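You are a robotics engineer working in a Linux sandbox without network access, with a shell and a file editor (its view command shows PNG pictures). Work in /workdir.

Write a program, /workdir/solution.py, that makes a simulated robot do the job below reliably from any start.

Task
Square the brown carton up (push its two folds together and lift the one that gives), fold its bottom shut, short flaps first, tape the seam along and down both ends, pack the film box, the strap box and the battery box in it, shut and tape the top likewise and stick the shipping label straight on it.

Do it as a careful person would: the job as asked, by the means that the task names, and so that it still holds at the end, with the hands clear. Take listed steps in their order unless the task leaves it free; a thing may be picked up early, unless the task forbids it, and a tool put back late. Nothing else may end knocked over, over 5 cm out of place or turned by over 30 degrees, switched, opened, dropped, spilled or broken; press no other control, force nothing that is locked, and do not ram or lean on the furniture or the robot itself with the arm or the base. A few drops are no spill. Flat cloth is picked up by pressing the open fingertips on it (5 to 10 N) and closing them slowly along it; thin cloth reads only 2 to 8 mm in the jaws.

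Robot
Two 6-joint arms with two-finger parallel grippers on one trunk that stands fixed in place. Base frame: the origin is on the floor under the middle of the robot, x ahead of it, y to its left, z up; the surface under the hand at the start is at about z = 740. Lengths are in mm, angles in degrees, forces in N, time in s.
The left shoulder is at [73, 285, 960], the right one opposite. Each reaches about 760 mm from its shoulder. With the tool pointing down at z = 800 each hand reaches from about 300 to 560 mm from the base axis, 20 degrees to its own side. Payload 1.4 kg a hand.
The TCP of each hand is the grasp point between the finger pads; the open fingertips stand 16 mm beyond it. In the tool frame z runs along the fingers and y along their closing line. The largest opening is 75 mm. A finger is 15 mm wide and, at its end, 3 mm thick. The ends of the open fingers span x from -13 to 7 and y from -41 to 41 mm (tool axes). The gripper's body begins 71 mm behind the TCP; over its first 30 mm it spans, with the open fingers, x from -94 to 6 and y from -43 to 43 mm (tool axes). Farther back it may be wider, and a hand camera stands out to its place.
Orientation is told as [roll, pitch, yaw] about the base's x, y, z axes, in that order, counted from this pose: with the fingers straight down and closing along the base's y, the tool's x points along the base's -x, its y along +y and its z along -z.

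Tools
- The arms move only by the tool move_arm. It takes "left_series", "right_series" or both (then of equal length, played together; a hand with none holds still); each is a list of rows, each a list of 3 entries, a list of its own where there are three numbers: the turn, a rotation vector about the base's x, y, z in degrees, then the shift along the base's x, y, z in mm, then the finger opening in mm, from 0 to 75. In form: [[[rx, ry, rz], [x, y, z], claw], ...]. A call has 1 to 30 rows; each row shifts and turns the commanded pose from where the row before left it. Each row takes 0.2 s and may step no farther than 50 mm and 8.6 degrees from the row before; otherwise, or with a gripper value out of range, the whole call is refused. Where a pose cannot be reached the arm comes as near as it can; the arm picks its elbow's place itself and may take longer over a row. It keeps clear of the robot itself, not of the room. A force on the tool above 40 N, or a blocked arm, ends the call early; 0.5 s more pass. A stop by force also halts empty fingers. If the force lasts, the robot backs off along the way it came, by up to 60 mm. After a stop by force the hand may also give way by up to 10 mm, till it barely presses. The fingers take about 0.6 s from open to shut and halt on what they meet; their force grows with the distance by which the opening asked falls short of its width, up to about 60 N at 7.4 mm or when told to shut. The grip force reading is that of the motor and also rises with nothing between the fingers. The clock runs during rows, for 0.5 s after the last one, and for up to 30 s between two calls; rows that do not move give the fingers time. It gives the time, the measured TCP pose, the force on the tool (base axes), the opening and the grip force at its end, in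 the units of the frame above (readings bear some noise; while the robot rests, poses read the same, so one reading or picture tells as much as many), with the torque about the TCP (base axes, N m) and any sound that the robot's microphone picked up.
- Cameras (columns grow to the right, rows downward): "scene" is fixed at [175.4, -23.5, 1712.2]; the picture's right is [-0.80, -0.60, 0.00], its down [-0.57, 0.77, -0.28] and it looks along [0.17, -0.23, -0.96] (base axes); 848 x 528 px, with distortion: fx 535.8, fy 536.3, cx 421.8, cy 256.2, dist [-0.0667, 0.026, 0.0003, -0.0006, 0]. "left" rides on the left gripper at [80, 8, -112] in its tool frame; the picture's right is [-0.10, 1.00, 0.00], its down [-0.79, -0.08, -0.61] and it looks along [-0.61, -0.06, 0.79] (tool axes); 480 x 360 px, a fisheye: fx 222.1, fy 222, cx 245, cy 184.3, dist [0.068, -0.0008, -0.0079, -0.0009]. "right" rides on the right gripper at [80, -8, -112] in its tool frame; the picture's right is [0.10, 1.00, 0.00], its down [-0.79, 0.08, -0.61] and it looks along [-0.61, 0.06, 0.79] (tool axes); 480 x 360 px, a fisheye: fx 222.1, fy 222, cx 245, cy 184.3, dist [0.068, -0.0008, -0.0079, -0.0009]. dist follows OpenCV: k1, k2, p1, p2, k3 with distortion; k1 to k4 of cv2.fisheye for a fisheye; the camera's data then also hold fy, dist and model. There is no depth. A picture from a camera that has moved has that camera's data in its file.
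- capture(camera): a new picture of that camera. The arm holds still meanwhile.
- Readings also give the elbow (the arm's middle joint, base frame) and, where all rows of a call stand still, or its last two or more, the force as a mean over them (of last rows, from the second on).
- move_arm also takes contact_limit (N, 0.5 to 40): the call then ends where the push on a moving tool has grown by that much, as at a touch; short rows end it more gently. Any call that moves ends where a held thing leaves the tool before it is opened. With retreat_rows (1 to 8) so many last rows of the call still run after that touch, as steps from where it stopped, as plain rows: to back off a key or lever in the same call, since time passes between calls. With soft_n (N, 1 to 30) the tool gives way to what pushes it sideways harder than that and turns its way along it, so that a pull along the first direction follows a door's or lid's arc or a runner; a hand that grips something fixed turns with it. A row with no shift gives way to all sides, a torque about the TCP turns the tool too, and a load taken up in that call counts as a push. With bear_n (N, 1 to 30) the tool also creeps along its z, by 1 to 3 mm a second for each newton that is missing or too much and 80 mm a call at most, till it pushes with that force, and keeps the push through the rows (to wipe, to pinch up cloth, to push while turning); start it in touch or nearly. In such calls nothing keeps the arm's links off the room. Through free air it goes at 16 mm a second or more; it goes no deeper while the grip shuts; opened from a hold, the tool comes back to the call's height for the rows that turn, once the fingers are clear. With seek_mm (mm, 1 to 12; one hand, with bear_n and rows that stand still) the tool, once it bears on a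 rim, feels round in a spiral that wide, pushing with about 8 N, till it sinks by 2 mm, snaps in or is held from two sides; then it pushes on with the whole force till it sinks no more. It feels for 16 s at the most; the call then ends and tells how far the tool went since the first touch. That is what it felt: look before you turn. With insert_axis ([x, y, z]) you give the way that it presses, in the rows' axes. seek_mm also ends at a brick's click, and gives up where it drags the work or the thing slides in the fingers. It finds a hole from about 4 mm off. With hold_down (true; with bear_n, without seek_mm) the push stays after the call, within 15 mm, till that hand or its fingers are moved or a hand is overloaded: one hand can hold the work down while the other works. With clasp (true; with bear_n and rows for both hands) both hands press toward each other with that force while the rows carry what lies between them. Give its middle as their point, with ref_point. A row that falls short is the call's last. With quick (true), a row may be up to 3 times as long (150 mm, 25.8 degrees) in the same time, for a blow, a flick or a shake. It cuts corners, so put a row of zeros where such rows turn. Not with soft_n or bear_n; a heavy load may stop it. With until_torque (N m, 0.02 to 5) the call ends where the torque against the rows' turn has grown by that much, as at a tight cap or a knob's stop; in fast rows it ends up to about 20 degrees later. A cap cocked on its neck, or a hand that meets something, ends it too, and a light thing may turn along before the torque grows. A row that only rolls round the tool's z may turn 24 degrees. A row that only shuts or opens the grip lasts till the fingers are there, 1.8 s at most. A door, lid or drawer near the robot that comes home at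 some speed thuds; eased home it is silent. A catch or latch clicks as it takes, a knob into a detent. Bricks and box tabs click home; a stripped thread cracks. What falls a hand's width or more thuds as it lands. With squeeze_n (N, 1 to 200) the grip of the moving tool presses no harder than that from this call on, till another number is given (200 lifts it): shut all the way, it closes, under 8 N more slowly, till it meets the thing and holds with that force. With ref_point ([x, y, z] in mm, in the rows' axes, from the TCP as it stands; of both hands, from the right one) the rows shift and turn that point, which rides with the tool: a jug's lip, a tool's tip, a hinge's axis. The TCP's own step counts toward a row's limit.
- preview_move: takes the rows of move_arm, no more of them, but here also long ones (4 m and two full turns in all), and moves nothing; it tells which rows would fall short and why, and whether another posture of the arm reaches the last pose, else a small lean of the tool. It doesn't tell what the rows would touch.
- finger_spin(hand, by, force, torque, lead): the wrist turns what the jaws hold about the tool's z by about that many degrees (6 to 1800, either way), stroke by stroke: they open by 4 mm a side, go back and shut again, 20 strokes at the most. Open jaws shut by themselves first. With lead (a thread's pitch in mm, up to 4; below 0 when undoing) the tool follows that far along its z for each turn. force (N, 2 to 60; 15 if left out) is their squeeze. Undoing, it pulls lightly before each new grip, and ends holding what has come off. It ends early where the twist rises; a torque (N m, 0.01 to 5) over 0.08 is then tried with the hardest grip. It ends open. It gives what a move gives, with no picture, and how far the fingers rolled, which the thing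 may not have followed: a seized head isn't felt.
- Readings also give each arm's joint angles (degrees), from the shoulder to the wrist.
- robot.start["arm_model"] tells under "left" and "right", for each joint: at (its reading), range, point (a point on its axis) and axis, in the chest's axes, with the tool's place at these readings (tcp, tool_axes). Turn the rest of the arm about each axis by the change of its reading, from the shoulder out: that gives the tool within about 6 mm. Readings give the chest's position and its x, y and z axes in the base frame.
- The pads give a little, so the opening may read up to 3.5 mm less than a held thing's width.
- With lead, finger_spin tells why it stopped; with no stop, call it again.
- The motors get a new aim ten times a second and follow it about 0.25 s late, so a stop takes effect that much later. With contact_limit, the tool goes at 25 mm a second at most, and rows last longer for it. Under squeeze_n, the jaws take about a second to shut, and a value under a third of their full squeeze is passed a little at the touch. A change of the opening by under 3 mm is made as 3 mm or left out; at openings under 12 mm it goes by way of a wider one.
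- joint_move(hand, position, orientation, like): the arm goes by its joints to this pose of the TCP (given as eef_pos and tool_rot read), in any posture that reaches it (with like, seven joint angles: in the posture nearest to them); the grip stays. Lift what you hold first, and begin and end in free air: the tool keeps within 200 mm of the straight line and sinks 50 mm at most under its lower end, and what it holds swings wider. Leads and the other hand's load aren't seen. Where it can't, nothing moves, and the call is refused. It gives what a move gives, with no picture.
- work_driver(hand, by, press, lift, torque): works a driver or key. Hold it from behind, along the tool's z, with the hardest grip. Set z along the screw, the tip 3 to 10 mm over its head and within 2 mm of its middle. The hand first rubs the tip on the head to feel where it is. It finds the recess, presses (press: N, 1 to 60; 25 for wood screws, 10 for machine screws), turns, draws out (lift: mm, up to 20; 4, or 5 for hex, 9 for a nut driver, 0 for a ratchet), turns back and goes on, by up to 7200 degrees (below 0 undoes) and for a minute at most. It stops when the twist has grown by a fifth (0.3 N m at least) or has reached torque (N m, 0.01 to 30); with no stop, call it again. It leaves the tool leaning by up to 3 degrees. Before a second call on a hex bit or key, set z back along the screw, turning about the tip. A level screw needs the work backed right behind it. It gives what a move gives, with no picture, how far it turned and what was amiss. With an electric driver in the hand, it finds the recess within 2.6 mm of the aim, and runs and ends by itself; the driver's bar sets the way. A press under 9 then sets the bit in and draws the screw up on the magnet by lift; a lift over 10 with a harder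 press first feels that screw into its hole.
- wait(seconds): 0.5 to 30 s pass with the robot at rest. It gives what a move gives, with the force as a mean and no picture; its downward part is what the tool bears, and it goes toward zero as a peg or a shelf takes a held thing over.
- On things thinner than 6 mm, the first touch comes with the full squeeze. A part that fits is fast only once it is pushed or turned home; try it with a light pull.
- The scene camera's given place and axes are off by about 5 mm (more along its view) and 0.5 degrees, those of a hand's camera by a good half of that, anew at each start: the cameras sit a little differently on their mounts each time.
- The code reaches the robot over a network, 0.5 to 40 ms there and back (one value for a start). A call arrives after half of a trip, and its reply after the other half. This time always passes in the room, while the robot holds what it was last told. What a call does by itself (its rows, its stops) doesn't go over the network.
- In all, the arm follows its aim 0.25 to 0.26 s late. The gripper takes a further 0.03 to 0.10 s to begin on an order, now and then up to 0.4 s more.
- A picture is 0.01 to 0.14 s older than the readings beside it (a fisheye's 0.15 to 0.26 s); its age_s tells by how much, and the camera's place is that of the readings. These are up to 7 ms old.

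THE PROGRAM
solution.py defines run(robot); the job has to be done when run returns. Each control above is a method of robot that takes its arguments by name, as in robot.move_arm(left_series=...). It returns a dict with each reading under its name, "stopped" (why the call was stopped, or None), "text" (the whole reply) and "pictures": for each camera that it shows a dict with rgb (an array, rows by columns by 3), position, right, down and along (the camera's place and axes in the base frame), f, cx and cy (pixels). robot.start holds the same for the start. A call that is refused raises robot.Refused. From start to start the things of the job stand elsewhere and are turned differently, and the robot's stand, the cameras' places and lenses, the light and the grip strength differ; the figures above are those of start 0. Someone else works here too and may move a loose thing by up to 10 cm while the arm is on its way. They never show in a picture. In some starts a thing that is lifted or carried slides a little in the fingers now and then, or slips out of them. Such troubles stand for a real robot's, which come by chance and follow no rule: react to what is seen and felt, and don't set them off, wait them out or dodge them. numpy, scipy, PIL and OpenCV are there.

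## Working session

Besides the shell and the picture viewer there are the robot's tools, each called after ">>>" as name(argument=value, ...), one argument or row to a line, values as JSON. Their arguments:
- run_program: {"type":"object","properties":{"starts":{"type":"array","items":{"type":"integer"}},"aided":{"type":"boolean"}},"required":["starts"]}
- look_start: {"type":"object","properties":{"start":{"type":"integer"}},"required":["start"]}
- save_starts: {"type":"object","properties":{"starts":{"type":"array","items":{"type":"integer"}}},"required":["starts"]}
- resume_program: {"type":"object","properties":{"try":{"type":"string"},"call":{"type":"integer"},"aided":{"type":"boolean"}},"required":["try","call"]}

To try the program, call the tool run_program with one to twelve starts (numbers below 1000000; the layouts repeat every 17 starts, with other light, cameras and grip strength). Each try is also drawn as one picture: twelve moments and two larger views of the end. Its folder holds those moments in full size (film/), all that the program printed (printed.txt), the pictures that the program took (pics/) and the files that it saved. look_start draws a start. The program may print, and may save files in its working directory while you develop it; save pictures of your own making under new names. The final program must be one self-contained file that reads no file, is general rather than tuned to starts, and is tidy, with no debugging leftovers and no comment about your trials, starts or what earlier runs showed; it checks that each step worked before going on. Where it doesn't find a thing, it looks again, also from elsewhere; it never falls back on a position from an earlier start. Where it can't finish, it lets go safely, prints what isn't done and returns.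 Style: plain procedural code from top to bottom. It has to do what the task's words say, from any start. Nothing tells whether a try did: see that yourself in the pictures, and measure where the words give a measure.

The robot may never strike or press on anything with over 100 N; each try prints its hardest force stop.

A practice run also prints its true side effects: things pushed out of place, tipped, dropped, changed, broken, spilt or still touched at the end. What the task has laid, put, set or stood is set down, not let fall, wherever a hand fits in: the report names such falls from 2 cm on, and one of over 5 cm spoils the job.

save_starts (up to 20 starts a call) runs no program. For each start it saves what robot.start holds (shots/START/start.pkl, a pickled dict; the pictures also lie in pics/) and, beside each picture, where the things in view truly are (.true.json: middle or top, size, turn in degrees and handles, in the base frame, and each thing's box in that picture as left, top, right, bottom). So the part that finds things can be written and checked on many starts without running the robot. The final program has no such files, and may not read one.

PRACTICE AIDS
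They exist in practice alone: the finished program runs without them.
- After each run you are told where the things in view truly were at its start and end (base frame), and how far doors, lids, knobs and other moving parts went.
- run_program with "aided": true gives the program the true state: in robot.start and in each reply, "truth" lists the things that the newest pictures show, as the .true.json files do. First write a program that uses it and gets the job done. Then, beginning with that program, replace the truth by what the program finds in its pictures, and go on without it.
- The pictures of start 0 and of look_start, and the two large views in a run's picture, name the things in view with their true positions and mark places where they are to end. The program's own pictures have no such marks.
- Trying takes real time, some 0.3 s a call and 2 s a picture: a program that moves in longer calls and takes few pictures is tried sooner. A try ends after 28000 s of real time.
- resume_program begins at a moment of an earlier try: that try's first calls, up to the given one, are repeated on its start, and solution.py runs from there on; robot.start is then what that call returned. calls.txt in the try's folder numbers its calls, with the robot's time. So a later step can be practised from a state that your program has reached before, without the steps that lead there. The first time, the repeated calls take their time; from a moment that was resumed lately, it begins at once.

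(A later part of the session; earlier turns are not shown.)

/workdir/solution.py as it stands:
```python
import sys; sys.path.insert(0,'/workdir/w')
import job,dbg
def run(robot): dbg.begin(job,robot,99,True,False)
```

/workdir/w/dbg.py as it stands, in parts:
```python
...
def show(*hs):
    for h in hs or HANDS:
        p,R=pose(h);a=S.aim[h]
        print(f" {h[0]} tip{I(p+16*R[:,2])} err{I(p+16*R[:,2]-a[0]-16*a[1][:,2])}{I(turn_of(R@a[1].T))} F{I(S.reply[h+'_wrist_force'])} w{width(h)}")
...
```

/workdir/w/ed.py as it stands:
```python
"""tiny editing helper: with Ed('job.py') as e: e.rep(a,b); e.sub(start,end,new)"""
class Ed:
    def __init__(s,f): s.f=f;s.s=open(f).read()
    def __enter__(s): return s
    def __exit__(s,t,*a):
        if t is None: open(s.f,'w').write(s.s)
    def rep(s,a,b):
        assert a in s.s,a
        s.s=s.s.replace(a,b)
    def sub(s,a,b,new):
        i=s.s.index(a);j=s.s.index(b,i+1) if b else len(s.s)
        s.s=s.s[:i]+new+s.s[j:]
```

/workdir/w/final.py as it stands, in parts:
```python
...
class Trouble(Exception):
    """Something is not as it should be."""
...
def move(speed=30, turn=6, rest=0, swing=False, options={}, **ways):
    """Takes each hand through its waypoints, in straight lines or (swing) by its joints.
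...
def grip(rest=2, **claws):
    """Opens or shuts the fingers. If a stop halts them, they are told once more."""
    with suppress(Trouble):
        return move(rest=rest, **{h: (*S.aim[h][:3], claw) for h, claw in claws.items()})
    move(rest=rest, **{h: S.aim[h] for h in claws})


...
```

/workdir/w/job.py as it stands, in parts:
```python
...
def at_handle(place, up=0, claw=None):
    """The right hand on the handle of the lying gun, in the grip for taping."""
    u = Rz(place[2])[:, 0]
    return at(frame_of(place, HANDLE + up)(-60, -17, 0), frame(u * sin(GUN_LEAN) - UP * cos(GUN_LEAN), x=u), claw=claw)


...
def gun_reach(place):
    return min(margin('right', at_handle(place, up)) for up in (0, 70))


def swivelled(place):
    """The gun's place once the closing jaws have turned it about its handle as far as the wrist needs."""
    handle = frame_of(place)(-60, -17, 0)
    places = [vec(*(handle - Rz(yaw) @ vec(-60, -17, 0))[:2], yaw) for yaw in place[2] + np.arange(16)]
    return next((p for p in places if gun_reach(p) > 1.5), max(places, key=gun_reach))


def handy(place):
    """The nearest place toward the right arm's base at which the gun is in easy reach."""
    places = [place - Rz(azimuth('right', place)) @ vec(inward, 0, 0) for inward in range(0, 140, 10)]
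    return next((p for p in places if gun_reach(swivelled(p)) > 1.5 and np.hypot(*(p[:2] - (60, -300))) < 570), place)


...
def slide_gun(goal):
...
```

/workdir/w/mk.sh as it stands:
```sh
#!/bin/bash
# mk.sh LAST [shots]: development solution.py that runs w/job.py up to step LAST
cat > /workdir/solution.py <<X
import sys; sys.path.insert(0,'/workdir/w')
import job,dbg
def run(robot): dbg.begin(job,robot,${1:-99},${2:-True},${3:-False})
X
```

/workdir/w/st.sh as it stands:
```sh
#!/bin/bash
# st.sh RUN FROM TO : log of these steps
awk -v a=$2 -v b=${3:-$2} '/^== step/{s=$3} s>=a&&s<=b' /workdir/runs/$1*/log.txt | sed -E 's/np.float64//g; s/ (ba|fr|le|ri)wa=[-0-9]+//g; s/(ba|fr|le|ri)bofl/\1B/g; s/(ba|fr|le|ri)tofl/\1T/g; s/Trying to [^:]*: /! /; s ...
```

```bash
cd /workdir/w; sed -n 480,900p job.py
```

```text
    """Takes a long flap by its corner and rolls it down. It springs back by less than half the way.
    The other hand holds a springy short flap down meanwhile; after a jam, it tries the other one."""
    see_standing()
    holding = flap == 'far' and S.springy
    if holding:
        approach(right=on_short_flap(S.carton, 110))
        move(speed=12, rest=1, right=[on_short_flap(S.carton, 25), on_short_flap(S.carton, 0, 2)])
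        show('right'); shot('pinned')  # DEV
    approach(left=at_long_flap(S.carton, side, S.flaps[flap], 60, claw=60))
    move(speed=15, rest=1, left=at_long_flap(S.carton, side, S.flaps[flap]))
    grip(3, left=0)
    check(holds('left', 1, 7), 'it is not in the fingers')
    for angle in (35, 55, 68, 80):
        if angle > S.flaps[flap] and np.linalg.norm(lag('left')) < 14:
            move(speed=15, turn=5, left=at_long_flap(S.carton, side, angle, down=2 + angle / 25))
            S.flaps[flap] = 0.57 * angle
    show('left'); shot('down')  # DEV
    folded = np.linalg.norm(lag('left')) < 14
    if folded:
        wait(6)
    move(speed=15, turn=5, left=at_long_flap(S.carton, side, S.flaps[flap] + 4, down=1))
    grip(2, left=25)
    move(speed=20, left=at_long_flap(S.carton, side, S.flaps[flap] + 4, 60))
    if holding:
        move(speed=15, right=on_short_flap(S.carton, 110))
    shot('let go')  # DEV
    if not folded:
        S.springy = -S.springy or -1
        raise Trouble('it jams on the short flaps')


# ------------------------------------------------------------------ taping
GUN_LEAN = 15


def gun_point(along, left):
    """A point of the gun, in the axes of the hand that holds it."""
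    return vec((along + 60) * cos(GUN_LEAN), -(left + 17), (along + 60) * sin(GUN_LEAN))


def at_handle(place, up=0, claw=None):
    """The right hand on the handle of the lying gun, in the grip for taping."""
    u = Rz(place[2])[:, 0]
    return at(frame_of(place, HANDLE + up)(-60, -17, 0), frame(u * sin(GUN_LEAN) - UP * cos(GUN_LEAN), x=u), claw=claw)


def over_gun(place, claw=None):
    p, R = at_handle(place, 120)[:2]
    inward = Rz(azimuth('right', p)) @ vec(-10, 0, 0)
    ways = [at(p + k * inward, R, claw=claw) for k in range(5)]
    return next((way for way in ways if margin('right', way) > 4), ways[-1])


def gun_reach(place):
    return min(margin('right', at_handle(place, up)) for up in (0, 70))


def swivelled(place):
    """The gun's place once the closing jaws have turned it about its handle as far as the wrist needs."""
    handle = frame_of(place)(-60, -17, 0)
    places = [vec(*(handle - Rz(yaw) @ vec(-60, -17, 0))[:2], yaw) for yaw in place[2] + np.arange(16)]
    return next((p for p in places if gun_reach(p) > 1.5), max(places, key=gun_reach))


def handy(place):
    """The nearest place toward the right arm's base at which the gun is in easy reach."""
    places = [place - Rz(azimuth('right', place)) @ vec(inward, 0, 0) for inward in range(0, 140, 10)]
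    return next((p for p in places if gun_reach(swivelled(p)) > 1.5 and np.hypot(*(p[:2] - (60, -300))) < 570), place)


def across_gun(place, turn, along, left, z, lean=0, claw=None):
    """The right hand across the gun, leaning along it as far as its reach asks."""
    R = Rz(place[2]) @ Ry(-lean) @ rpy(0, 0, turn)
    outward = place[2] + 180 * (cos(place[2] - azimuth('right', place)) < 0)
    return eased('right', at(frame_of(place, z)(along, left, 0), R, claw=claw), outward)


def draw_gun_by_roll():
    """Takes a gun that stands far off on its edge by its roll, and draws it toward the arm's base."""
    place, corners = S.things['tape gun'], SHAPES['tape gun'][S.lies['tape gun']][0][1][0]
    along, _, z = corners[:36].mean(0) + 38 * UP
    turn = max((0, 180), key=lambda turn: margin('right', across_gun(place, turn, along, 0, z)))
    goal = place - Rz(azimuth('right', place)) @ vec(120, 0, 0)
    check(margin('right', across_gun(place, turn, along, 0, z)) > -5, 'the tape gun is out of reach')
    travel(right=across_gun(place, turn, along, 0, z + 50, claw=75))
    move(speed=15, rest=1, right=across_gun(place, turn, along, 0, z))
    grip(4, right=0)
    show('right'); rel('roll')  # DEV
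    move(speed=10, rest=2, right=across_gun(goal, turn, along, 0, z))
    show('right'); rel('drawn')  # DEV
    grip(3, right=75)
    move(right=across_gun(goal, turn, along, 0, z + 70))


def tip_gun_over():
    """Takes a gun that stands on its edge by its handle, and tips it until it comes to lie flat."""
    def ways(turn, lean, roll):
        side = np.sign(roll)
        edge, stages = vec(0, -24 * side, 0), ((roll, 0, 80), (roll, 0, 0), (45 * side, 30, 0), (50 * side, 50, 0))
        return [at(frame_of(place, TABLE + up)(edge + Rx(tipped * side) @ (handle - edge)),
                   Rz(place[2]) @ Rx(rolled) @ Ry(-lean) @ rpy(0, 0, turn)) for rolled, tipped, up in stages]

    def merit(how):
        lying = frame_of(place, TABLE + 25)(20, -80 * np.sign(how[2]), 0)
        free = min(room(lying[None], 50, 'tape gun'), lying[0] - S.edges[0], 15)
        reach = min(leeway('right', way, 'tape gun') for way in ways(*how))
        return min(free, reach) - abs(how[1]) / 10 - abs(how[2]) / 20

    place, corners = S.things['tape gun'], SHAPES['tape gun'][S.lies['tape gun']][1][1][0]
    handle = 0.3 * corners[:4].mean(0) + 0.7 * corners[4:].mean(0) - TABLE * UP
    how = max(product((0, 180), (-15, 0, 20, 40), (-45, -25, -10, 10, 25, 45)), key=merit)
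    print('tip gun', how, round(merit(how)))  # DEV
    if merit(how) < -20:
        return draw_gun_by_roll()
    above, down, *tipping = ways(*how)
    travel(right=at(*above[:2], claw=75))
    move(speed=15, rest=1, right=down)
    grip(4, right=0)
    show('right'); rel('edge')  # DEV
    move(speed=10, turn=4, rest=2, right=tipping)
    show('right'); rel('tipped')  # DEV
    grip(4, right=75)
    move(speed=15, right=eased('right', shifted('right', 30 * UP - 70 * S.aim['right'][1][:, 2])))


def draw_gun_nearer():
    """Draws the shut fingers across the handle of a gun that lies far off, toward the arm's base."""
    def way(outside, z):
        p = frame_of(place, z)(-80, outside * np.copysign(1, sin(azimuth('right', place) - place[2])), 0)
        return eased('right', tip(p, rpy(0, 0, azimuth('right', p)), claw=0))

    place = S.things['tape gun']
    check(leeway('right', way(60, 757), 'tape gun') > -5, 'the tape gun is out of reach')
    travel(right=way(60, 757))
    move(speed=8, rest=3, right=way(-70, 757))
    move(right=way(-70, 900))


def fetch_gun_back(goal):
    """Lifts a gun that has fallen, lets it swing down in loose fingers, and lays it face up near the goal."""
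    def taking(turn, up=0, claw=None):
        return across_gun(S.things['tape gun'], turn, -92, 17 if face_down else -17, 763 + up, claw=claw)

    def laying(turn, more):
        stages = (20, 1000, 55), (20, 945, 55), (-35, 900, 45), (-75, 835, 25), (-92, HANDLE, 5), (-92, 880, 5)
        return [across_gun(goal + (0, -2 * more, more), turn + 180 * face_down, along, -17, z, lean)
                for along, z, lean in stages]

    def merit(how):
        ways = taking(how[0]), taking(how[0], 110), *laying(*how)
        return min(*[leeway('right', way, 'tape gun') for way in ways], 12) - how[1] / 20

    face_down = S.lies['tape gun'] == 'face down'
    turn, more = max(((turn, more) for turn in (0, 180) for more in range(0, 50, 10)), key=merit)
    print('fetch gun', face_down, turn, more, round(merit((turn, more))))  # DEV
    if merit((turn, more)) < -10:
        return draw_gun_nearer()
    travel(right=taking(turn, 110, 75))
    check(still_there('right', 'tape gun'), 'the tape gun has moved')
    move(speed=15, rest=1, right=taking(turn))
    move(rest=7, options=dict(squeeze_n=18), right=taking(turn, claw=0))
    check(holds('right', 18, 30), 'the tape gun is not in the fingers')
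    S.load['right'] = (5, vec(0, 0, 100))
    yaws = S.things['tape gun'][2] + turn, goal[2] + more + turn + 180 * face_down
    hanging = [at((285, -510, 998), rpy(0, 0, yaw)) for yaw in yaws]
    move(speed=12, turn=4, swing=True, rest=2, right=[taking(turn, 110), hanging[0]])
    rel('hang')  # DEV
    move(rest=5, options=dict(squeeze_n=200), right=hanging[0])
    move(speed=15, turn=5, swing=True, right=[hanging[1], laying(turn, more)[0]])
    rel('over')  # DEV
    S.load['right'] = None
    move(speed=10, turn=4, rest=1, right=laying(turn, more)[1:-1])
    rel('laid')  # DEV
    grip(3, right=60)
    move(speed=20, right=laying(turn, more)[-1])


def over_handle(place, up=0, claw=None):
    """The right hand on the gun's handle the other way round than for taping, which reaches farther."""
    return eased('right', at(frame_of(place, HANDLE + up)(-50, -17, 0), rpy(0, -5, place[2]), claw=claw), place[2])


def slide_gun(goal):
    travel(right=over_handle(S.things['tape gun'], 110, 75))
    check(still_there('right', 'tape gun'), 'the tape gun has moved')
    place = S.things['tape gun']
    move(speed=15, rest=1, right=over_handle(place))
    grip(4, right=0)
    move(speed=10, turn=3, rest=2, right=[over_handle(place, 10), over_handle(goal, 10), over_handle(goal)])
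    grip(3, right=60)
    move(speed=20, right=over_handle(goal, 120))


def shift_gun(goal):
    """Brings the gun to lie face up at the goal, wherever and however it lies now."""
    for _ in range(6):
        find('tape gun')
        place, lie = S.things['tape gun'], S.lies['tape gun']
        off = abs(place - goal) if lie == 'face up' else np.full(3, np.inf)
        S.gun_astray = (off > (20, 20, 10)).any()
        if not S.gun_astray:
            return
        if (off < (160, 160, 55)).all() and margin('right', over_handle(place)) > -1:
            slide_gun(goal)
        elif lie in ('face up', 'face down'):
            fetch_gun_back(goal)
        else:
            tip_gun_over()
    raise Trouble('the tape gun does not lie as it should')


def hub_breadth():
    """How many pixels broad the right camera sees the red hub of the gun in its hand."""
    tones = glance('right')['tones'][:100]
    return (tones[..., 0] + tones[..., 1] / 2 > 0.68).sum(1).max()


def carry_gun(*ways, speed=30):
    move(speed=speed, swing=True, right=list(ways))
    breadth = hub_breadth()
    if abs(breadth - S.hub) > 3: print('   hub', S.hub, breadth)  # DEV
    check(abs(breadth - S.hub) < 0.055 * S.hub, 'the tape gun has slid in the fingers')


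def take_gun():
    before = S.things['tape gun']
    travel(right=over_gun(swivelled(before), 75))
    if not still_there('right', 'tape gun'):
        S.gun_home, S.gun_astray = S.gun_home + S.things['tape gun'] - before, True
        raise Trouble('the tape gun has been moved')
    place = S.things['tape gun'] = swivelled(S.things['tape gun'])
    move(speed=15, rest=1, right=[at_handle(place, 50), at_handle(place)])
    grip(4, right=0)
    grip(3, right=0)
    show('right')  # DEV
    S.gun_astray = True
    check(holds('right', 18, 27), 'the tape gun is not in the fingers')
    S.hub, S.load['right'] = hub_breadth(), (5, gun_point(18, -3))


def put_gun_down():
    place = S.things['tape gun']
    check(holds('right', 18, 27), 'the tape gun has slipped out')
    move(swing=True, right=over_gun(place))
    move(speed=15, rest=1, right=[at_handle(place, 60), at_handle(place, 12)])
    S.load['right'] = None
    move(speed=8, rest=1, right=at_handle(place))
    grip(3, right=60)
    move(speed=20, right=[at_handle(place, 60), over_gun(place)])


def at_roller(place, y, up, slope, push=0, down=0):
    """The gun's roller on the line of the seam; at slope 90 its handle points straight up."""
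    t = Rz(place[2])[:, 1]
    u, v = -cos(slope) * t - sin(slope) * UP, cos(slope) * UP - sin(slope) * t
    R = frame(u * sin(GUN_LEAN) - np.cross(u, v) * cos(GUN_LEAN), x=u)
    return at(frame_of(place, S.hinge + 2)(0, y, up), R, gun_point(138, -48), push * t - down * UP)


def beside_carton():
    """The upright gun to the right of the carton, no higher than it has to be and well inside the table's edge."""
    return at_roller(vec(max(S.carton[0], S.edges[0] + 150), *S.carton[1:]), -190, 72, 100)


def on_ridge(place, up, down=0, claw=75):
    """The open left fingers astride the long flaps."""
    way = tip(frame_of(place, S.hinge + 2)(0, 75, up), rpy(0, -46, place[2] - 78), -down * UP, claw)
    return eased('left', way, place[2] - 78)


def brace(place, push=0, out=0, up=0):
    """The shut left fingers against the left wall, where they take up the roller's push."""
    p = frame_of(place, S.hinge - 18)(0, HALF_LENGTH + out, up)
    return tip(p, rpy(0, -60, place[2] - 90), Rz(place[2]) @ vec(0, -push, 0), 0)


def roller_place():
    """Where the roller is, in the carton's axes and from the middle of the seam."""
    p, R = pose('right')
    return (p + R @ gun_point(138, -48) - frame_of(S.carton, S.hinge + 2)(0, 0, 0)) @ Rz(S.carton[2])


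def unwound():
    """How often the tape has been heard coming off its roll."""
    return ' '.join(S.heard).count('rip')


def snapped():
    return 'snap' in ' '.join(S.heard)


def roll(*stages, braced=False):
    """Takes the roller through these stages. If braced, the left hand pushes back as hard as the roller pushes."""
    ways = dict(right=[at_roller(S.carton, *stage) for stage in stages])
    if braced:
        ways['left'] = [brace(S.carton, stage[3]) for stage in stages]
    move(speed=8, rest=1, **ways)
    print(' roller', I(roller_place()), I(S.reply['right_wrist_force']), width('right'), unwound(), 'left', I(lag('left')), round(np.linalg.norm(S.sent['right'][0] - read_pose('right')[0])))  # DEV


def roll_along_seam():
    """Rolls the tape on past the middle of the seam, and pulls it off against the blade."""
    check(roller_place()[2] > 0, 'the roller has missed the top')
    before = unwound()
    roll((35, 12.5, 90, 1, 6))
    shot('taped')  # DEV
    check(unwound() > before + 1, 'the tape does not stick on the seam')
    check(not snapped(), 'the tape has torn')
    stages = (35, 14, 118, 0, 3), (20, 60, 120), (-40, 72, 115)
    move(speed=12, right=[at_roller(S.carton, *stage) for stage in stages])
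    print('heard', S.heard)  # DEV
    if not snapped():
        move(speed=12, right=at_roller(S.carton, -150, 110, 105))
    move(right=beside_carton())
    check(snapped(), 'the tape has not been cut off')


def tack_seam():
    """While the left hand holds the long flaps down, joins them with a first strip."""
    place, S.heard = S.carton, []
    approach(left=on_ridge(place, 75))
    weight = 62 / softness('left', on_ridge(place, 6), UP)
    move(speed=8, rest=2, left=[on_ridge(place, *stage) for stage in ((50,), (25, 5, 70), (6, weight, 62))])
    show('left'); shot('hold')  # DEV
    carry_gun(beside_carton())
    move(speed=15, right=at_roller(place, -90, 30, 90))
    roll((-90, 12, 90, 0, 3), (-90, 12, 90, 0, 6.5))
    roll_along_seam()
    move(speed=12, left=[on_ridge(place, 8, 2, 62), on_ridge(place, 75)])


def lay_strip():
    """While the left hand backs the carton, tapes up its right end and on along the seam."""
    place, S.heard = S.carton, []
    approach(left=brace(place, 0, 30, 70))
    carry_gun(beside_carton())
    move(speed=15, left=brace(place, 0, 20), right=at_roller(place, -150, -40, 108))
    roll(*[(-126, -43, 108, push) for push in (0, 2, 3.5, 5, 6)], braced=True)
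    roll((-126, -30, 106, 6, -1))
    z = -30 - roller_place()[2]
    roll((-126, z - 8, 104, 6, -1))
    check(unwound(), 'the tape does not stick on the wall')
    y = roller_place()[1]
    roll((y, z - 6, 102, 1, -1), (y + 1, z + 18, 97, 1, -1), (y + 7, z + 20, 95, 1, -1), braced=True)
    y += 7 + np.clip(y + 24 - roller_place()[1], -8, 20)
    roll((y, z + 20, 92, 1, -1), (y, 12, 90, 1, 3), (y, 12, 90, 1, 6.5))
    roll_along_seam()
    move(speed=15, left=[brace(place, 0, 20), brace(place, 0, 30, 70)])


def tape_end():
    """Tapes the carton's right end and that half of its seam, and puts the gun back."""
    if S.gun_astray:
        shift_gun(handy(S.gun_home))
    see_standing()
    take_gun()
    try:
        carry_gun(at_handle(S.things['tape gun'], 60), over_gun(S.things['tape gun']), speed=15)
        if S.flaps['near'] < 90:
            tack_seam()
        lay_strip()
    except Trouble:
        if np.linalg.norm(roller_place()) < 200:
            away = [at_roller(S.carton, roller_place()[1] - 15, 60, 105), beside_carton()]
            move(speed=12, left=shifted('left', 0), right=away)
        raise
    finally:
        put_gun_down()
    S.flaps.update(far=90, near=90)
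    S.gun_astray = False


def pushers(place, half, lever, out=0, up=0):
    """A shut hand on the carton's far side and one on its near side, set to turn it clockwise."""
    Z, middle = Rz(place[2]), vec(*place[:2], S.hinge - 33 + up)
    arm = Z @ vec(half + out, -lever, 0)
    ways = [eased('left', tip(middle - arm, rpy(0, -52, place[2] / 9 - 66 - k) @ Rz(k - 45 - place[2] / 2), claw=0))
            for k in range(0, 25, 2)]
    return dict(left=next((way for way in ways if off_trunk(way) > 15), ways[-1]),
                right=eased('right', at(middle + arm, Z @ DOWN, (7, 0, 16), claw=0)))


def turn_quarter(done, half, lever):
    """Turns the carton on by a quarter, from a yaw of about -done."""
    goal = S.work - (0, 0, done + 90)
    see_standing()
    if S.carton[2] - goal[2] > 35:
        start = S.carton + (0, 0, done)
        end = vec(*np.clip(goal, start - 25, start + 25)[:2], -90)
        approach(**pushers(start, half, lever, 25, 70))
        S.carton = (start + end) / 2 - (0, 0, done)
        way = [pushers(place, half, lever) for place in np.linspace(start, end, 7)]
        move(speed=12, rest=1, **together(pushers(start, half, lever, 25), *way))
        show(); shot('spun')  # DEV
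        move(speed=15, **together(pushers(end, half, lever, 25), pushers(end, half, lever, 25, 80)))
        S.carton = end - (0, 0, done)
        see_standing()
    check(S.carton[2] - goal[2] < 35, 'it has not turned')
    stand_at(goal)
    S.carton = S.carton + (0, 0, 2 * done)


# ------------------------------------------------------------------ moving it and turning it over
def clasp(h, middle, yaw, pitch, dip, half, push=0):
    """The shut fingers against the wall on their side, half a carton's breadth from its middle."""
    outside = Rz(yaw) @ vec(0, SIDE[h], 0)
    R = Rz(yaw) @ Ry(pitch) @ frame(vec(0, -SIDE[h] * cos(dip), -sin(dip)), x=(-1, 0, 0))
    return tip(middle + (half + 2) * outside, R, -push * outside, 0)


def carry_clasped(path, half, push):
    """Both hands clasp the carton and go through a row of middles, yaws and tilts."""
    def freedom(h, pitch, dip):
        return min(leeway(h, clasp(h, middle, yaw, pitch + tilt, dip, half + 10)) for middle, yaw, tilt in path)

    def both(middle, yaw, tilt, out=0, push=0):
        return {h: clasp(h, middle, yaw, pitch + tilt, dip, half + out, push) for h, (pitch, dip) in holding.items()}

    postures = [(pitch, dip) for pitch in range(-90, 30, 5) for dip in (35, 45, 55)]
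    holding = {h: max(postures, key=lambda posture: freedom(h, *posture)) for h in HANDS}
    push = min(push, *[66 / softness(h, way, vec(0, 1, 0)) for h, way in both(*path[0]).items()])
```

```bash
cd /workdir/w; sed -n 900,1325p job.py
```

```text
    push = min(push, *[66 / softness(h, way, vec(0, 1, 0)) for h, way in both(*path[0]).items()])
    print('clasp', holding, I([freedom(h, *holding[h]) for h in HANDS]), round(push, 1))  # DEV
    (middle, yaw, tilt), (end, last_yaw, last_tilt) = path[0], path[-1]
    approach(**both(middle + 60 * UP, yaw, last_tilt / 6, 45))
    move(speed=15, **both(*path[0], 25))
    move(speed=8, rest=2, **together(both(*path[0]), both(*path[0], 0, push)))
    pivot(path[0])  # DEV
    move(speed=10, turn=4, rest=4, **together(*[both(*stage, 0, push) for stage in path[1:-1]]))
    pivot(path[-2])  # DEV
    move(speed=8, rest=1, **both(*path[-1], 0, push))
    pivot(path[-1]); shot('carried')  # DEV
    move(speed=8, rest=1, **together(both(*path[-1], 0, 2), both(*path[-1], 25)))
    move(speed=20, **both(end + 50 * UP, last_yaw, last_tilt * 2 / 3, 60))


def astray(goal):
    return (abs(S.carton - goal) > (24, 24, 10)).any()


def slide_to(goal, z):
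    """Slides the carton to a goal at which it stands lengthwise or crosswise, holding it at height z."""
    path = [(vec(x, y, z), yaw - goal[2], 0) for x, y, yaw in np.linspace(S.carton, goal, 4)]
    carry_clasped(path, HALF_WIDTH if goal[2] % 180 else HALF_LENGTH, 8.5)
    S.carton = goal


def stand_at(goal):
    if astray(goal):
        slide_to(goal, S.hinge - 45)
        see_standing()
        check(not astray(goal), 'it has not come along')


def back_to_work_place():
    see_standing()
    stand_at(S.work)


def tilt_over(goal, height, nearer, depth):
    """Lifts the carton by a point at that height and nearer than its middle, so that it swings onto its far side,
    which is depth beyond the middle, and sets it down at the goal."""
    start, end = vec(*frame_of(S.carton)(-nearer, 0, 0)[:2], TABLE + height), vec(*goal[:2], TABLE + nearer + depth)
    top = TABLE + np.hypot(height, nearer + depth) + 15
    carry_clasped([(start, S.carton[2], 0), (vec(*start[:2], top), S.carton[2], 34),
                   (vec(*end[:2], top), 0, 60), (end + (5, 0, -2), 0, 70)], HALF_LENGTH, 11)
    S.carton = goal


def feel_stance():
    """Tells how the half-shut carton stands by how far a fingertip comes down in its middle."""
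    see_carton({'lying': lying_carton(90, 55)})
    middle, R = frame_of(S.carton)(-35, 0, 0), rpy(0, -15, 20)
    approach(right=tip(middle + 965 * UP, R, claw=0))
    for z, stance in ((900, 'bottom up'), (878, 'on its side')):
        move(speed=10, rest=2, right=tip(middle + z * UP, R))
        show('right')  # DEV
        if lag('right')[2] > 9:
            break
    else:
        stance = 'upright'
    print('   stance', stance)  # DEV
    move(speed=20, right=tip(middle + 965 * UP, R))
    if stance != 'on its side':
        S.carton, S.hinge = vec(*middle[:2], S.carton[2]), UPRIGHT if stance == 'upright' else BOTTOM_UP
        S.flaps = dict.fromkeys(S.flaps, 0 if stance == 'upright' else 90)
        see_standing()
    return stance


def lying_place():
    return vec(max(S.work[0] + 15, 430), S.work[1], 0)


def turn_over():
    """Tilts the carton onto its side, and from there onto its taped bottom."""
    for _ in range(5):
        stance = feel_stance()
        if stance == 'upright':
            S.height = 1010
            return stand_at(S.work)
        if stance == 'bottom up':
            stand_at(S.work)
            tilt_over(lying_place(), 129, 38, HALF_WIDTH)
        elif astray(lying_place()):
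            slide_to(lying_place(), TABLE + 70)
        else:
            tilt_over(S.work, HALF_WIDTH, 21, 55)
    raise Trouble('it keeps falling back')


def work_place(wanted=(430, -180)):
    """Where, near the wanted place, the carton can stand and turn freely, with both hands reaching it."""
    def merit(place):
        ways = [('left', at_short_flap('left', place, -25, 55, 25)), ('left', at_short_flap('left', place, 22, -34, 8)),
                ('left', at_long_flap(place, 1, 0)), ('right', at_roller(place, -150, -40, 108)),
                ('left', clasp('left', vec(*place[:2], 792), 0, 0, 50, 124))]
        reach = min(leeway(h, way) for h, way in ways)
        lying = frame_of(place, TABLE)(block(np.linspace(-125, 100, 6), (-HALF_LENGTH, HALF_LENGTH), (0,)))
        free = min(room(vec(*place[:2], TABLE)[None]) - 145, room(lying) - 20, 10)
        return min(free, reach) - np.hypot(*(place[:2] - wanted)) / 12

    distances = {max(min(x, S.edges[0] + 240), S.edges[0] + 95, 400) for x in range(400, 451, 10)}
    return max((vec(x, y, 0) for x in distances for y in range(-180, -330, -10)), key=merit)


# ------------------------------------------------------------------ packing
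def at_box(name, place, lean=0, off=0, roll=0, up=0, claw=None):
    """A hand across a box, its camera toward the box's yaw. With lean its fingers point away from there."""
    Q = Rz(place[2]) @ Rx(roll)
    p = vec(*place[:2], TABLE + BOXES[name][1][2] - 3) + Q @ vec(off, 0, up)
    return at(p, Q @ frame((-sin(lean), 0, -cos(lean)), x=(1, 0, 0)), claw=claw)


def access(h, name, place, *how):
    """The leeway of a hand at a box and on its way up from there."""
    least = leeway(h, at_box(name, place, *how), name)
    if least < 3:
        return least - 50
    low = at_box(name, place, *how, 60)
    return min(least, *[leeway(h, at(*between(low, raised(h, low), t)), name) for t in (0, 0.25, 0.5)])


def packing_grip(name, place):
    """The right hand's best upright grip, as the carton needs it: its merit, the turn of the box's yaw, and how."""
    def merit(turn, how):
        return min(access('right', name, place + (0, 0, turn), *how), 30) - abs(how[2]) / 3

    hows = [(0, 22 if name == 'battery box' else -8, roll) for roll in (-12, 0, 12)]
    return max((merit(turn, how), turn, how) for turn in (0, 180) for how in hows)


def relay(name):
    """A hand, a grip and a free spot with which a box gets into the reach of the packing grip."""
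    def ease(h, turn, lean, off, roll):
        free = min(access(h, name, place + (0, 0, turn), lean, off, roll), 25)
        return free - abs(lean) / 10 - off / 10 - abs(roll) / 3

    size, place = BOXES[name][1], S.things[name]
    outline = block(np.linspace(-0.5, 0.5, 5) * size[0], np.linspace(-0.5, 0.5, 3) * size[1], (0,))
    near = int(S.edges[0])
    grid = product(range(max(near + 60, 270), near + 330, 30), range(-480, 181, 30), range(0, 180, 30))
    spots = [vec(x, y, yaw) for x, y, yaw in grid if 250 < np.hypot(x - 60, y + 300) < 545]
    spots = [(packing_grip(name, p)[0], p) for p in spots if room(frame_of(p, TABLE)(outline), handled=name) > 22]
    spots = sorted(spots, key=lambda t: -t[0])[:150]
    grips = list(product((0, 180), (-30, -15, 0, 15, 30, 40, 50), (0, size[0] / 2 - 18), (-20, -10, 0, 10, 20)))
    plans = []
    for h in HANDS:
        for taking, turn, lean, off, roll in sorted((ease(h, *how), *how) for how in grips)[-2:]:
            for (again, free), end in product(spots if taking > -20 else (), (0, 180)):
                goal = free + (0, 0, end)
                merit = min(taking + 5, again, access(h, name, goal, lean, off, 0), 25)
                plans.append((merit - np.linalg.norm((goal - place)[:2]) / 100, h, turn, (lean, off, roll), goal))
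    return max(plans, key=lambda plan: plan[0], default=(-99, None, None, None, None))


def pick_box(h, name, turn, how):
    """Takes a box across its breadth. If a finger lands on the box, tries a little to either side.
    A box that stands on its edge is tipped flat first."""
    def way(up, aside=0, claw=None):
        place = S.things[name]
        return at_box(name, place + Rz(place[2]) @ vec(0, aside, turn), *how, up, claw)

    breadth, height = BOXES[name][1][1:]
    look = at_box(name, S.things[name] + (0, 0, turn), min(how[0], 15), *how[1:], 70 + max(how[0], 0) / 2, 75)
    travel(**{h: eased(h, look)})
    check(still_there(h, name), 'the %s has moved' % name)
    for aside in (0, 8, -8):
        move(speed=15, rest=1, **{h: [way(35, aside), way(0, aside)]})
        if lag(h)[2] < 10:
            break
        show(h)  # DEV
    show(h)  # DEV
    grip(3, **{h: breadth - 12})
    if width(h) < breadth - 6:
        grip(3, **{h: height - 12})
        if holds(h, height - 5, height + 3):
            tipped = [at_box(name, S.things[name] + (0, 0, turn), *how[:2], roll, 3) for roll in (50, -50)]
            move(turn=4, rest=2, **{h: max(tipped, key=lambda w: leeway(h, w, name))})
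            raise Trouble('the %s stood on its edge' % name)
    check(holds(h, breadth - 6, breadth + 6), 'the %s is not in the fingers' % name)
    S.load[h] = (1.5, vec(0, 0, 15))
    move(speed=15, rest=1, **{h: way(50)})
    show(h)  # DEV


def set_box_down(h, name, goal, lean, off, roll=0):
    def way(up):
        return at_box(name, goal, lean, off, roll, up)

    travel(**{h: way(50)})
    move(speed=12, **{h: way(10)})
    S.load[h] = None
    move(speed=6, rest=1, **{h: way(0)})
    grip(2, **{h: 75})
    move(speed=20, **{h: way(60)})
    S.things[name] = goal


def berth(name):
    """A box's place in the carton and the height of its underside. The two long boxes lie side by side
    on the floor and the small one across them, all clear of the short flaps' sweep."""
    x, turn, floor = {'film box': (39, 90, 748), 'strap box': (-39, 90, 748), 'battery box': (-11, 0, 788)}[name]
    return vec(*frame_of(S.carton)(x, 0, 0)[:2], S.carton[2] + turn), floor


def put_in(name):
    """Lowers the held box between the flaps into its berth, and lets go once it is felt to be down."""
    size, W, Z = BOXES[name][1], frame_of(S.carton), Rz(S.carton[2])
    top = berth(name)[1] + size[2]
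    if name == 'battery box':
        ways = [at(W(x, 2, z), Z @ DOWN) for x, z in ((-38, 975), (-38, 845), (-33, top + 10), (-33, top - 3))]
    else:
        side = 1 if name == 'film box' else -1
        stages = ((0, -12, 975, 0), (18, -12, 880, 6), (30, -8, 838, 10), (33, -3, 820, 10),
                  (33, -3, top + 15, 10), (33, -3, top + 3, 10))
        ways = [at(W(side * x, y, z), Z @ Ry(-side * roll) @ rpy(0, 0, 90)) for x, y, z, roll in stages]
    ways[0] = eased('right', ways[0])
    approach(right=ways[0])
    move(speed=10, right=ways[1:-1])
    S.load['right'] = None
    move(speed=6, rest=1, right=ways[-1])
    show('right'); shot('in')  # DEV
    check(holds('right', size[1] - 6, size[1] + 6), 'the %s has slipped out' % name)
    check(lag('right')[2] < 16, 'the %s does not go down' % name)
    grip(2, right=size[1] + 8)
    move(speed=15, right=ways[-2::-1])


def is_packed(name):
    travel(right=eased('right', at(frame_of(S.carton)(0, -12, 1010), rpy(0, 0, S.carton[2] + 90))))
    pic, (place, floor) = glance('right'), berth(name)
    found, quality = locate(pic, box_shape(name, floor), place, 40, 18)
    versus(name, found, quality, pic); print('   berth', I(place))  # DEV
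    return quality > 0.4


def fetch_box(names):
    """Takes whichever of these boxes is the handiest in the packing grip, and tells its name and how it was taken.
    A box that is out of that grip's reach is brought nearer first; a carton that is in the way is slid aside."""
    for _ in range(4):
        find(*names)
        (merit, turn, how), name = max((packing_grip(name, S.things[name]), name) for name in names)
        if merit >= 8:
            print(' direct', name, round(merit), turn, how)  # DEV
            pick_box('right', name, turn, how)
            return name, turn, how
        (merit, h, turn, how, goal), name = max(((relay(name), name) for name in names), key=lambda plan: plan[0][0])
        print(' relay', name, round(merit), h, turn, how, goal)  # DEV
        aside = work_place((400, -320))
        if merit < 10 and astray(aside):
            stand_at(aside)
        else:
            check(merit > -15, 'the %s is out of reach' % name)
            pick_box(h, name, turn, how)
            set_box_down(h, name, goal, *how[:2])
    raise Trouble('no box can be brought into reach')


def pack(*names):
    see_standing()
    if not (S.fetched and is_packed(S.fetched)):
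        name, turn, how = fetch_box([name for name in names if name in S.things])
        S.fetched = name
        try:
            put_in(name)
        except Trouble:
            if holds('right', BOXES[name][1][1] - 6, BOXES[name][1][1] + 6):
                set_box_down('right', name, S.things[name] + (0, 0, turn), *how)
            raise
    del S.things[S.fetched]
    S.fetched, S.work = None, work_place()


# ------------------------------------------------------------------ the label, and tidying up
def at_label(place, z, roll, along, up, slope, claw=None):
    """The left fingers above and below a label that lies at place and height z, so far along it."""
    return tip(frame_of(place, z)(along, 0, up), rpy(0, slope - 90, place[2]) @ Rz(roll), claw=claw)


def label_goal():
    return vec(*frame_of(S.carton)(32, 0, 0)[:2], S.carton[2] - 90)


def fetch_label():
    """Pinches the end of the label that stands out of the feeder, with the fingers as level as the reach allows,
    and peels it off. If they feel the feeder's bar under it, they take it nearer its end."""
    def way(roll, slope, along, up, claw=None):
        return at_label(S.things['label'], FEEDER, roll, along, up, slope - (along + 42) / 6 + up / 8, claw)

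    def merit(how):
        taking = [leeway('left', way(*how, along, up), 'label') for along, up in ((-42, 0), (-76, 8), (-76, 45))]
        return min(*taking, leeway('left', at_label(label_goal(), LID, how[0], -38, 12, 20)), 15) - how[1] / 2

    find('label')
    how = max(product((90, -90), range(15, 40, 3)), key=merit)
    print('label', how, round(merit(how)))  # DEV
    travel(left=eased('left', way(how[0], 40, -76, 80, 40)))
    check(still_there('left', 'label'), 'the label has moved')
    move(speed=15, left=way(*how, -80, 45))
    move(speed=10, left=[way(*how, -76, 6), way(*how, -42, 0)])
    for along in (-42, -49, -56):
        move(rest=2, left=way(*how, along, 0, 16))
        grip(3, left=0)
        show('left'); shot('label', 130, c=vec(*S.things['label'][:2], 815))  # DEV
        if width('left') < 2:
            break
    check(width('left') < 2, 'the fingers have caught the feeder')
    move(speed=8, left=[way(*how, -76, 8), way(*how, -82, 45)])
    move(speed=15, left=way(*how, -82, 140))
    show('left')  # DEV
    park()
    sheet = SHAPES['label']['face up'][1:]
    check(locate(take('scene'), sheet, S.things['label'], 40, 24)[1] < 0.4, 'it is still on the feeder')
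    S.label_roll = how[0]


def see_label(near, rise, slope):
    """Looks along the label from the right hand. Its left end is so high above the carton."""
    travel(right=eased('right', at(frame_of(S.carton)(32, -70, 1010), rpy(0, 0, S.carton[2] + 90), claw=75)))
    sheet = np.array([(x * cos(slope), y, UPRIGHT + rise - (x + 57) * sin(slope))
                      for x in (-57, 57) for y in (-38, 38)])
    pic = glance('right')
    place, quality = locate(pic, [('paper', [sheet])], near, 40, 24)
    versus('label', place, quality, pic); print('   goal', I(near)); crop(pic, vec(*near[:2], 850), 130, 'lab', overlay(pic, [('white', [sheet])], place))  # DEV
    check(quality > 0.3, 'the label is not to be seen')
    return place


def lay_label():
    """Lowers the label on the carton, pins its free end with the right hand and draws the left one off."""
    def way(along, up):
        return at_label(aim, LID, S.label_roll, along, up, 20)

    see_standing()
    aim = goal = label_goal()
    approach(left=way(-38, 65))
    seen = see_label(goal, 74, 20)
    if abs(goal[2] - seen[2]) > 3 or abs(goal[0] - seen[0]) > 6:
        aim = goal + (goal - seen) * (1, 0, 0.8)
    move(speed=6, rest=1, left=[way(-32, 35), way(-38, 12)])
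    pin, R = frame_of(goal, LID)(35, 0, 0), rpy(0, -15, 20)
    travel(right=tip(pin + 40 * UP, R, claw=0))
    move(speed=8, rest=2, right=[tip(pin, R), tip(pin, R, -5 * UP)])
    S.label_roll, off = None, [way(-83, 20), way(-100, 85)]
    grip(3, left=14)
    move(speed=8, left=off[0])
    move(speed=20, left=off[1])
    show('right'); shot('laid', 130)  # DEV
    move(speed=12, right=[tip(pin, R), tip(pin + 40 * UP, R)])


def press_label():
    see_standing()
    place, R = see_label(label_goal(), 0, 0), rpy(0, -15, 20)
    travel(right=tip(frame_of(place, 890)(0, 0, 0), R, claw=0))
    for along, across in ((0, 0), (-42, 22), (-42, -22), (42, -22), (42, 22)):
        p = frame_of(place, LID)(along, across, 0)
        move(speed=12, rest=1, right=[tip(p + 20 * UP, R), tip(p, R), tip(p, R, -5 * UP)])
        move(speed=12, right=[tip(p, R), tip(p + 20 * UP, R)])
    check((abs(see_label(place, 0, 0) - label_goal()) < (15, 40, 8)).all(), 'it lies askew')


def straighten_gun():
    shift_gun(S.gun_home)


# ------------------------------------------------------------------ the job
def shutting(end):
    return [('fold the short %s flaps' % end, fold_short_flaps),
            ('fold the far %s flap' % end, fold_long_flap, 'far', 1),
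            ('fold the near %s flap' % end, fold_long_flap, 'near', -1),
            ('tape one end of the %s' % end, tape_end),
            ('turn the carton crosswise', turn_quarter, 0, HALF_WIDTH, 88),
            ('turn its other end to the tape gun', turn_quarter, 90, HALF_LENGTH, 54),
            ('tape the other end of the %s' % end, tape_end)]


STEPS = [('calibrate the cameras', survey),
         ('find the things', find_things),
         ('square the carton up', square_up),
         ('stand it bottom up', stand_up),
         *shutting('bottom'),
         ('turn the carton over', turn_over),
         ('pack the first long box', pack, 'film box', 'strap box'),
         ('pack the second long box', pack, 'film box', 'strap box'),
         ('pack the battery box', pack, 'battery box'),
         ('slide the carton to where it can be shut', back_to_work_place),
         *shutting('top'),
         ('put the tape gun straight', straighten_gun),
         ('take the label', fetch_label),
         ('lay it on the carton', lay_label),
         ('press it down straight', press_label)]


def let_go():
    """Opens the hands that are down at the work, draws them back and parks the arms."""
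    for _ in range(3):
        with suppress(Trouble, S.robot.Refused):
            for h in HANDS:
                S.load[h] = None
                if S.aim[h][0][2] < S.height - 5 and not (h == 'left' and S.label_roll):
                    move(rest=2, options=dict(squeeze_n=200), **{h: shifted(h, 0, min(width(h) + 20, 75))})
                    move(speed=15, **{h: eased(h, shifted(h, 15 * UP - 45 * S.aim[h][1][:, 2]))})
            return park()


def run(robot):
    start_arms(robot)
    S.teal, S.things, S.lies, S.glanced, S.carton = {}, {}, {}, {}, vec(430, -160, 0)
    S.fetched, S.label_roll, S.gun_astray, S.caught = None, None, True, False
    for number, (what, step, *arguments) in enumerate(STEPS):
        if skip(number): continue  # DEV
        for attempt in range(6):
            try:
                step(*arguments)
                break
            except (Trouble, robot.Refused) as trouble:
                print('Trying to %s: %s.' % (what, trouble))
                let_go()
                if D.once: return  # DEV
        else:
            print('Not done: %s.' % '; '.join(step[0] for step in STEPS[number:]))
            return
    park()
    if D.last < 26: return  # DEV
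    print('The carton is packed, taped and labelled.')
```

```bash
cd /workdir/w; N=50 W=170 ./st.sh 123_start268 19 19 | cut -c1-170 | head -50; echo ......; N=14 W=170 ./st.sh 123_start268 10 10 | head -14
```

```text
== step 19 call 644 t 1322.5
  scene [441 -200 2] q0.83 standing  [371 -206 792] 92.0 90
  see tape gun right [543 -671 16] q0.63  true [548 -673 769] 15.0
UNREACH right [ 490. -704.  819.] [-51.  81.  14.  78.  75. 112.]
UNREACH right [ 490. -704.  769.] [-51.  86.  14.  73.  75. 112.]
UNREACH right [ 490. -704.  769.] [-51.  86.  14.  73.  75. 112.]
UNREACH right [ 490. -704.  769.] [-51.  86.  14.  73.  75. 112.]
 r tip[500 -711 780] err[6 -8 26][-3 -6 1] F[-2 0 12] w0.0
! the tape gun is not in the fingers.
UNREACH right [ 490. -704.  769.] [-51.  86.  14.  73.  75. 112.]
  see tape gun scene [556 -658 35] q0.79  
fetch gun False 180 0 -111
  see tape gun scene [533 -613 -4] q0.77  
  see tape gun right [535 -614 -4] q0.76  true [539 -618 769] -5.0
  see tape gun scene [492 -654 13] q0.80  
  scene [441 -200 2] q0.83 standing  [371 -206 792] 92.0 90
  see tape gun right [495 -656 12] q0.77  true [499 -659 769] 12.0
 r tip[440 -690 745] err[-4 -6 -8][0 0 0] F[2 -5 3] w21.8
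 l tip[439 -125 854] err[1 0 2][1 -1 1] F[0 2 12] w62.2
    hold  baB=90 baT=79 frB=90 frT=82 leB=90 leT=89 riT=89 [371 -206 792] 92.0 90
   hub 168 159
 roller [6 -98 14] [-2 -1 7] 21.8 1 left [2 0 -4] 39
 roller [7 40 16] [-4 -3 0] 21.8 4 left [1 0 -5] 11
    taped  baB=90 baT=89 frB=90 frT=90 leT=90 riT=90 [371 -206 792] 92.0 90
heard ['heard: rip', 'heard: rip, rip, rip', 'heard: snap']
   hub 168 159
 roller [-3 -123 -44] [4 -11 -4] 21.8 1 left [2 -2 7] 52
 roller [-1 -124 -27] [1 -6 -10] 21.8 2 left [1 -3 7] 49
 roller [3 -123 -6] [-1 -6 -9] 21.8 3 left [2 -3 8] 50
 roller [5 -111 25] [2 -2 -6] 21.8 3 left [2 -2 5] 48
 roller [5 -98 15] [1 -2 8] 21.8 4 left [2 -2 5] 39
 roller [9 44 16] [-5 -3 0] 21.8 7 left [2 -2 5] 10
    taped  baB=90 baT=89 frB=90 frT=90 leT=90 riT=90 [372 -204 792] 91.0 90
heard ['heard: rip', 'heard: rip', 'heard: rip', 'heard: rip', 'heard: rip, rip, rip', 'heard: snap']
STOP ["right hand out of reach, approached as far as the arm can: row 1 (row 1: the arm can't take that pose from this posture; short by 0.0 mm and 3.0 degrees)"]
......
== step 10 call 370 t 772.9
  scene [402 -251 4] q0.93 standing  [485 -252 866] 94.0 90
  see tape gun right [530 -663 14] q0.74  true [534 -666 769] 14.0
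 r tip[479 -695 752] err[-1 -2 -2][0 0 0] F[-1 0 4] w21.8
   hub 166 157
   hub 166 158
 roller [-3 -120 -41] [3 -12 -4] 21.8 1 left [4 -2 5] 54
 roller [1 -123 -24] [-1 -8 -8] 21.8 2 left [4 -2 5] 48
 roller [1 -123 -8] [1 -8 -8] 21.8 3 left [4 -2 6] 48
 roller [3 -106 22] [3 -4 -1] 21.8 3 left [4 -1 0] 30
 roller [2 -98 14] [-1 -2 7] 21.8 4 left [4 -1 0] 34
 roller [10 46 15] [-1 -3 -2] 21.8 7 left [3 0 -1] 14
    taped  baB=90 frB=90 leB=90 leT=1 riB=93 [487 -246 866] 96.0 90
heard ['heard: rip', 'heard: rip', 'heard: rip', 'heard: rip', 'heard: rip, rip, rip', 'heard: snap']
```

```bash
cd /workdir/w; python3 - <<'X'
from ed import Ed
with Ed('job.py') as e:
    e.rep("""    place = S.things['tape gun'] = swivelled(S.things['tape gun'])
    move(speed=15, rest=1, right=[at_handle(place, 50), at_handle(place)])
    grip(4, right=0)
    grip(3, right=0)
    show('right')  # DEV
    S.gun_astray = True
""","""    place, S.gun_astray = swivelled(S.things['tape gun']), True
    if gun_reach(place) < -2:
        slide_gun(handy(place))
        raise Trouble('the tape gun lay too far off')
    S.things['tape gun'] = place
    move(speed=15, rest=1, right=[at_handle(place, 50), at_handle(place)])
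    grip(4, right=0)
    grip(3, right=0)
    show('right')  # DEV
""")
X
grep -h "UNREACH" /workdir/runs/12[0-3]_*/log.txt | awk '{print $2}' | sort | uniq -c; for d in /workdir/runs/11[7-9]_* /workdir/runs/12[0-3]_*; do awk -v d=$(basename $d) '/^== step/{s=$3} /UNREACH right/{ if (s==7||s==10||s==19||s==22) c[s]++ } END{for(k in c) print d,k,c[k]}' $d/log.txt; done; ./mk.sh 99 True False
```

```text
      1 left
     21 right
123_start268 7 3
123_start268 19 5
```

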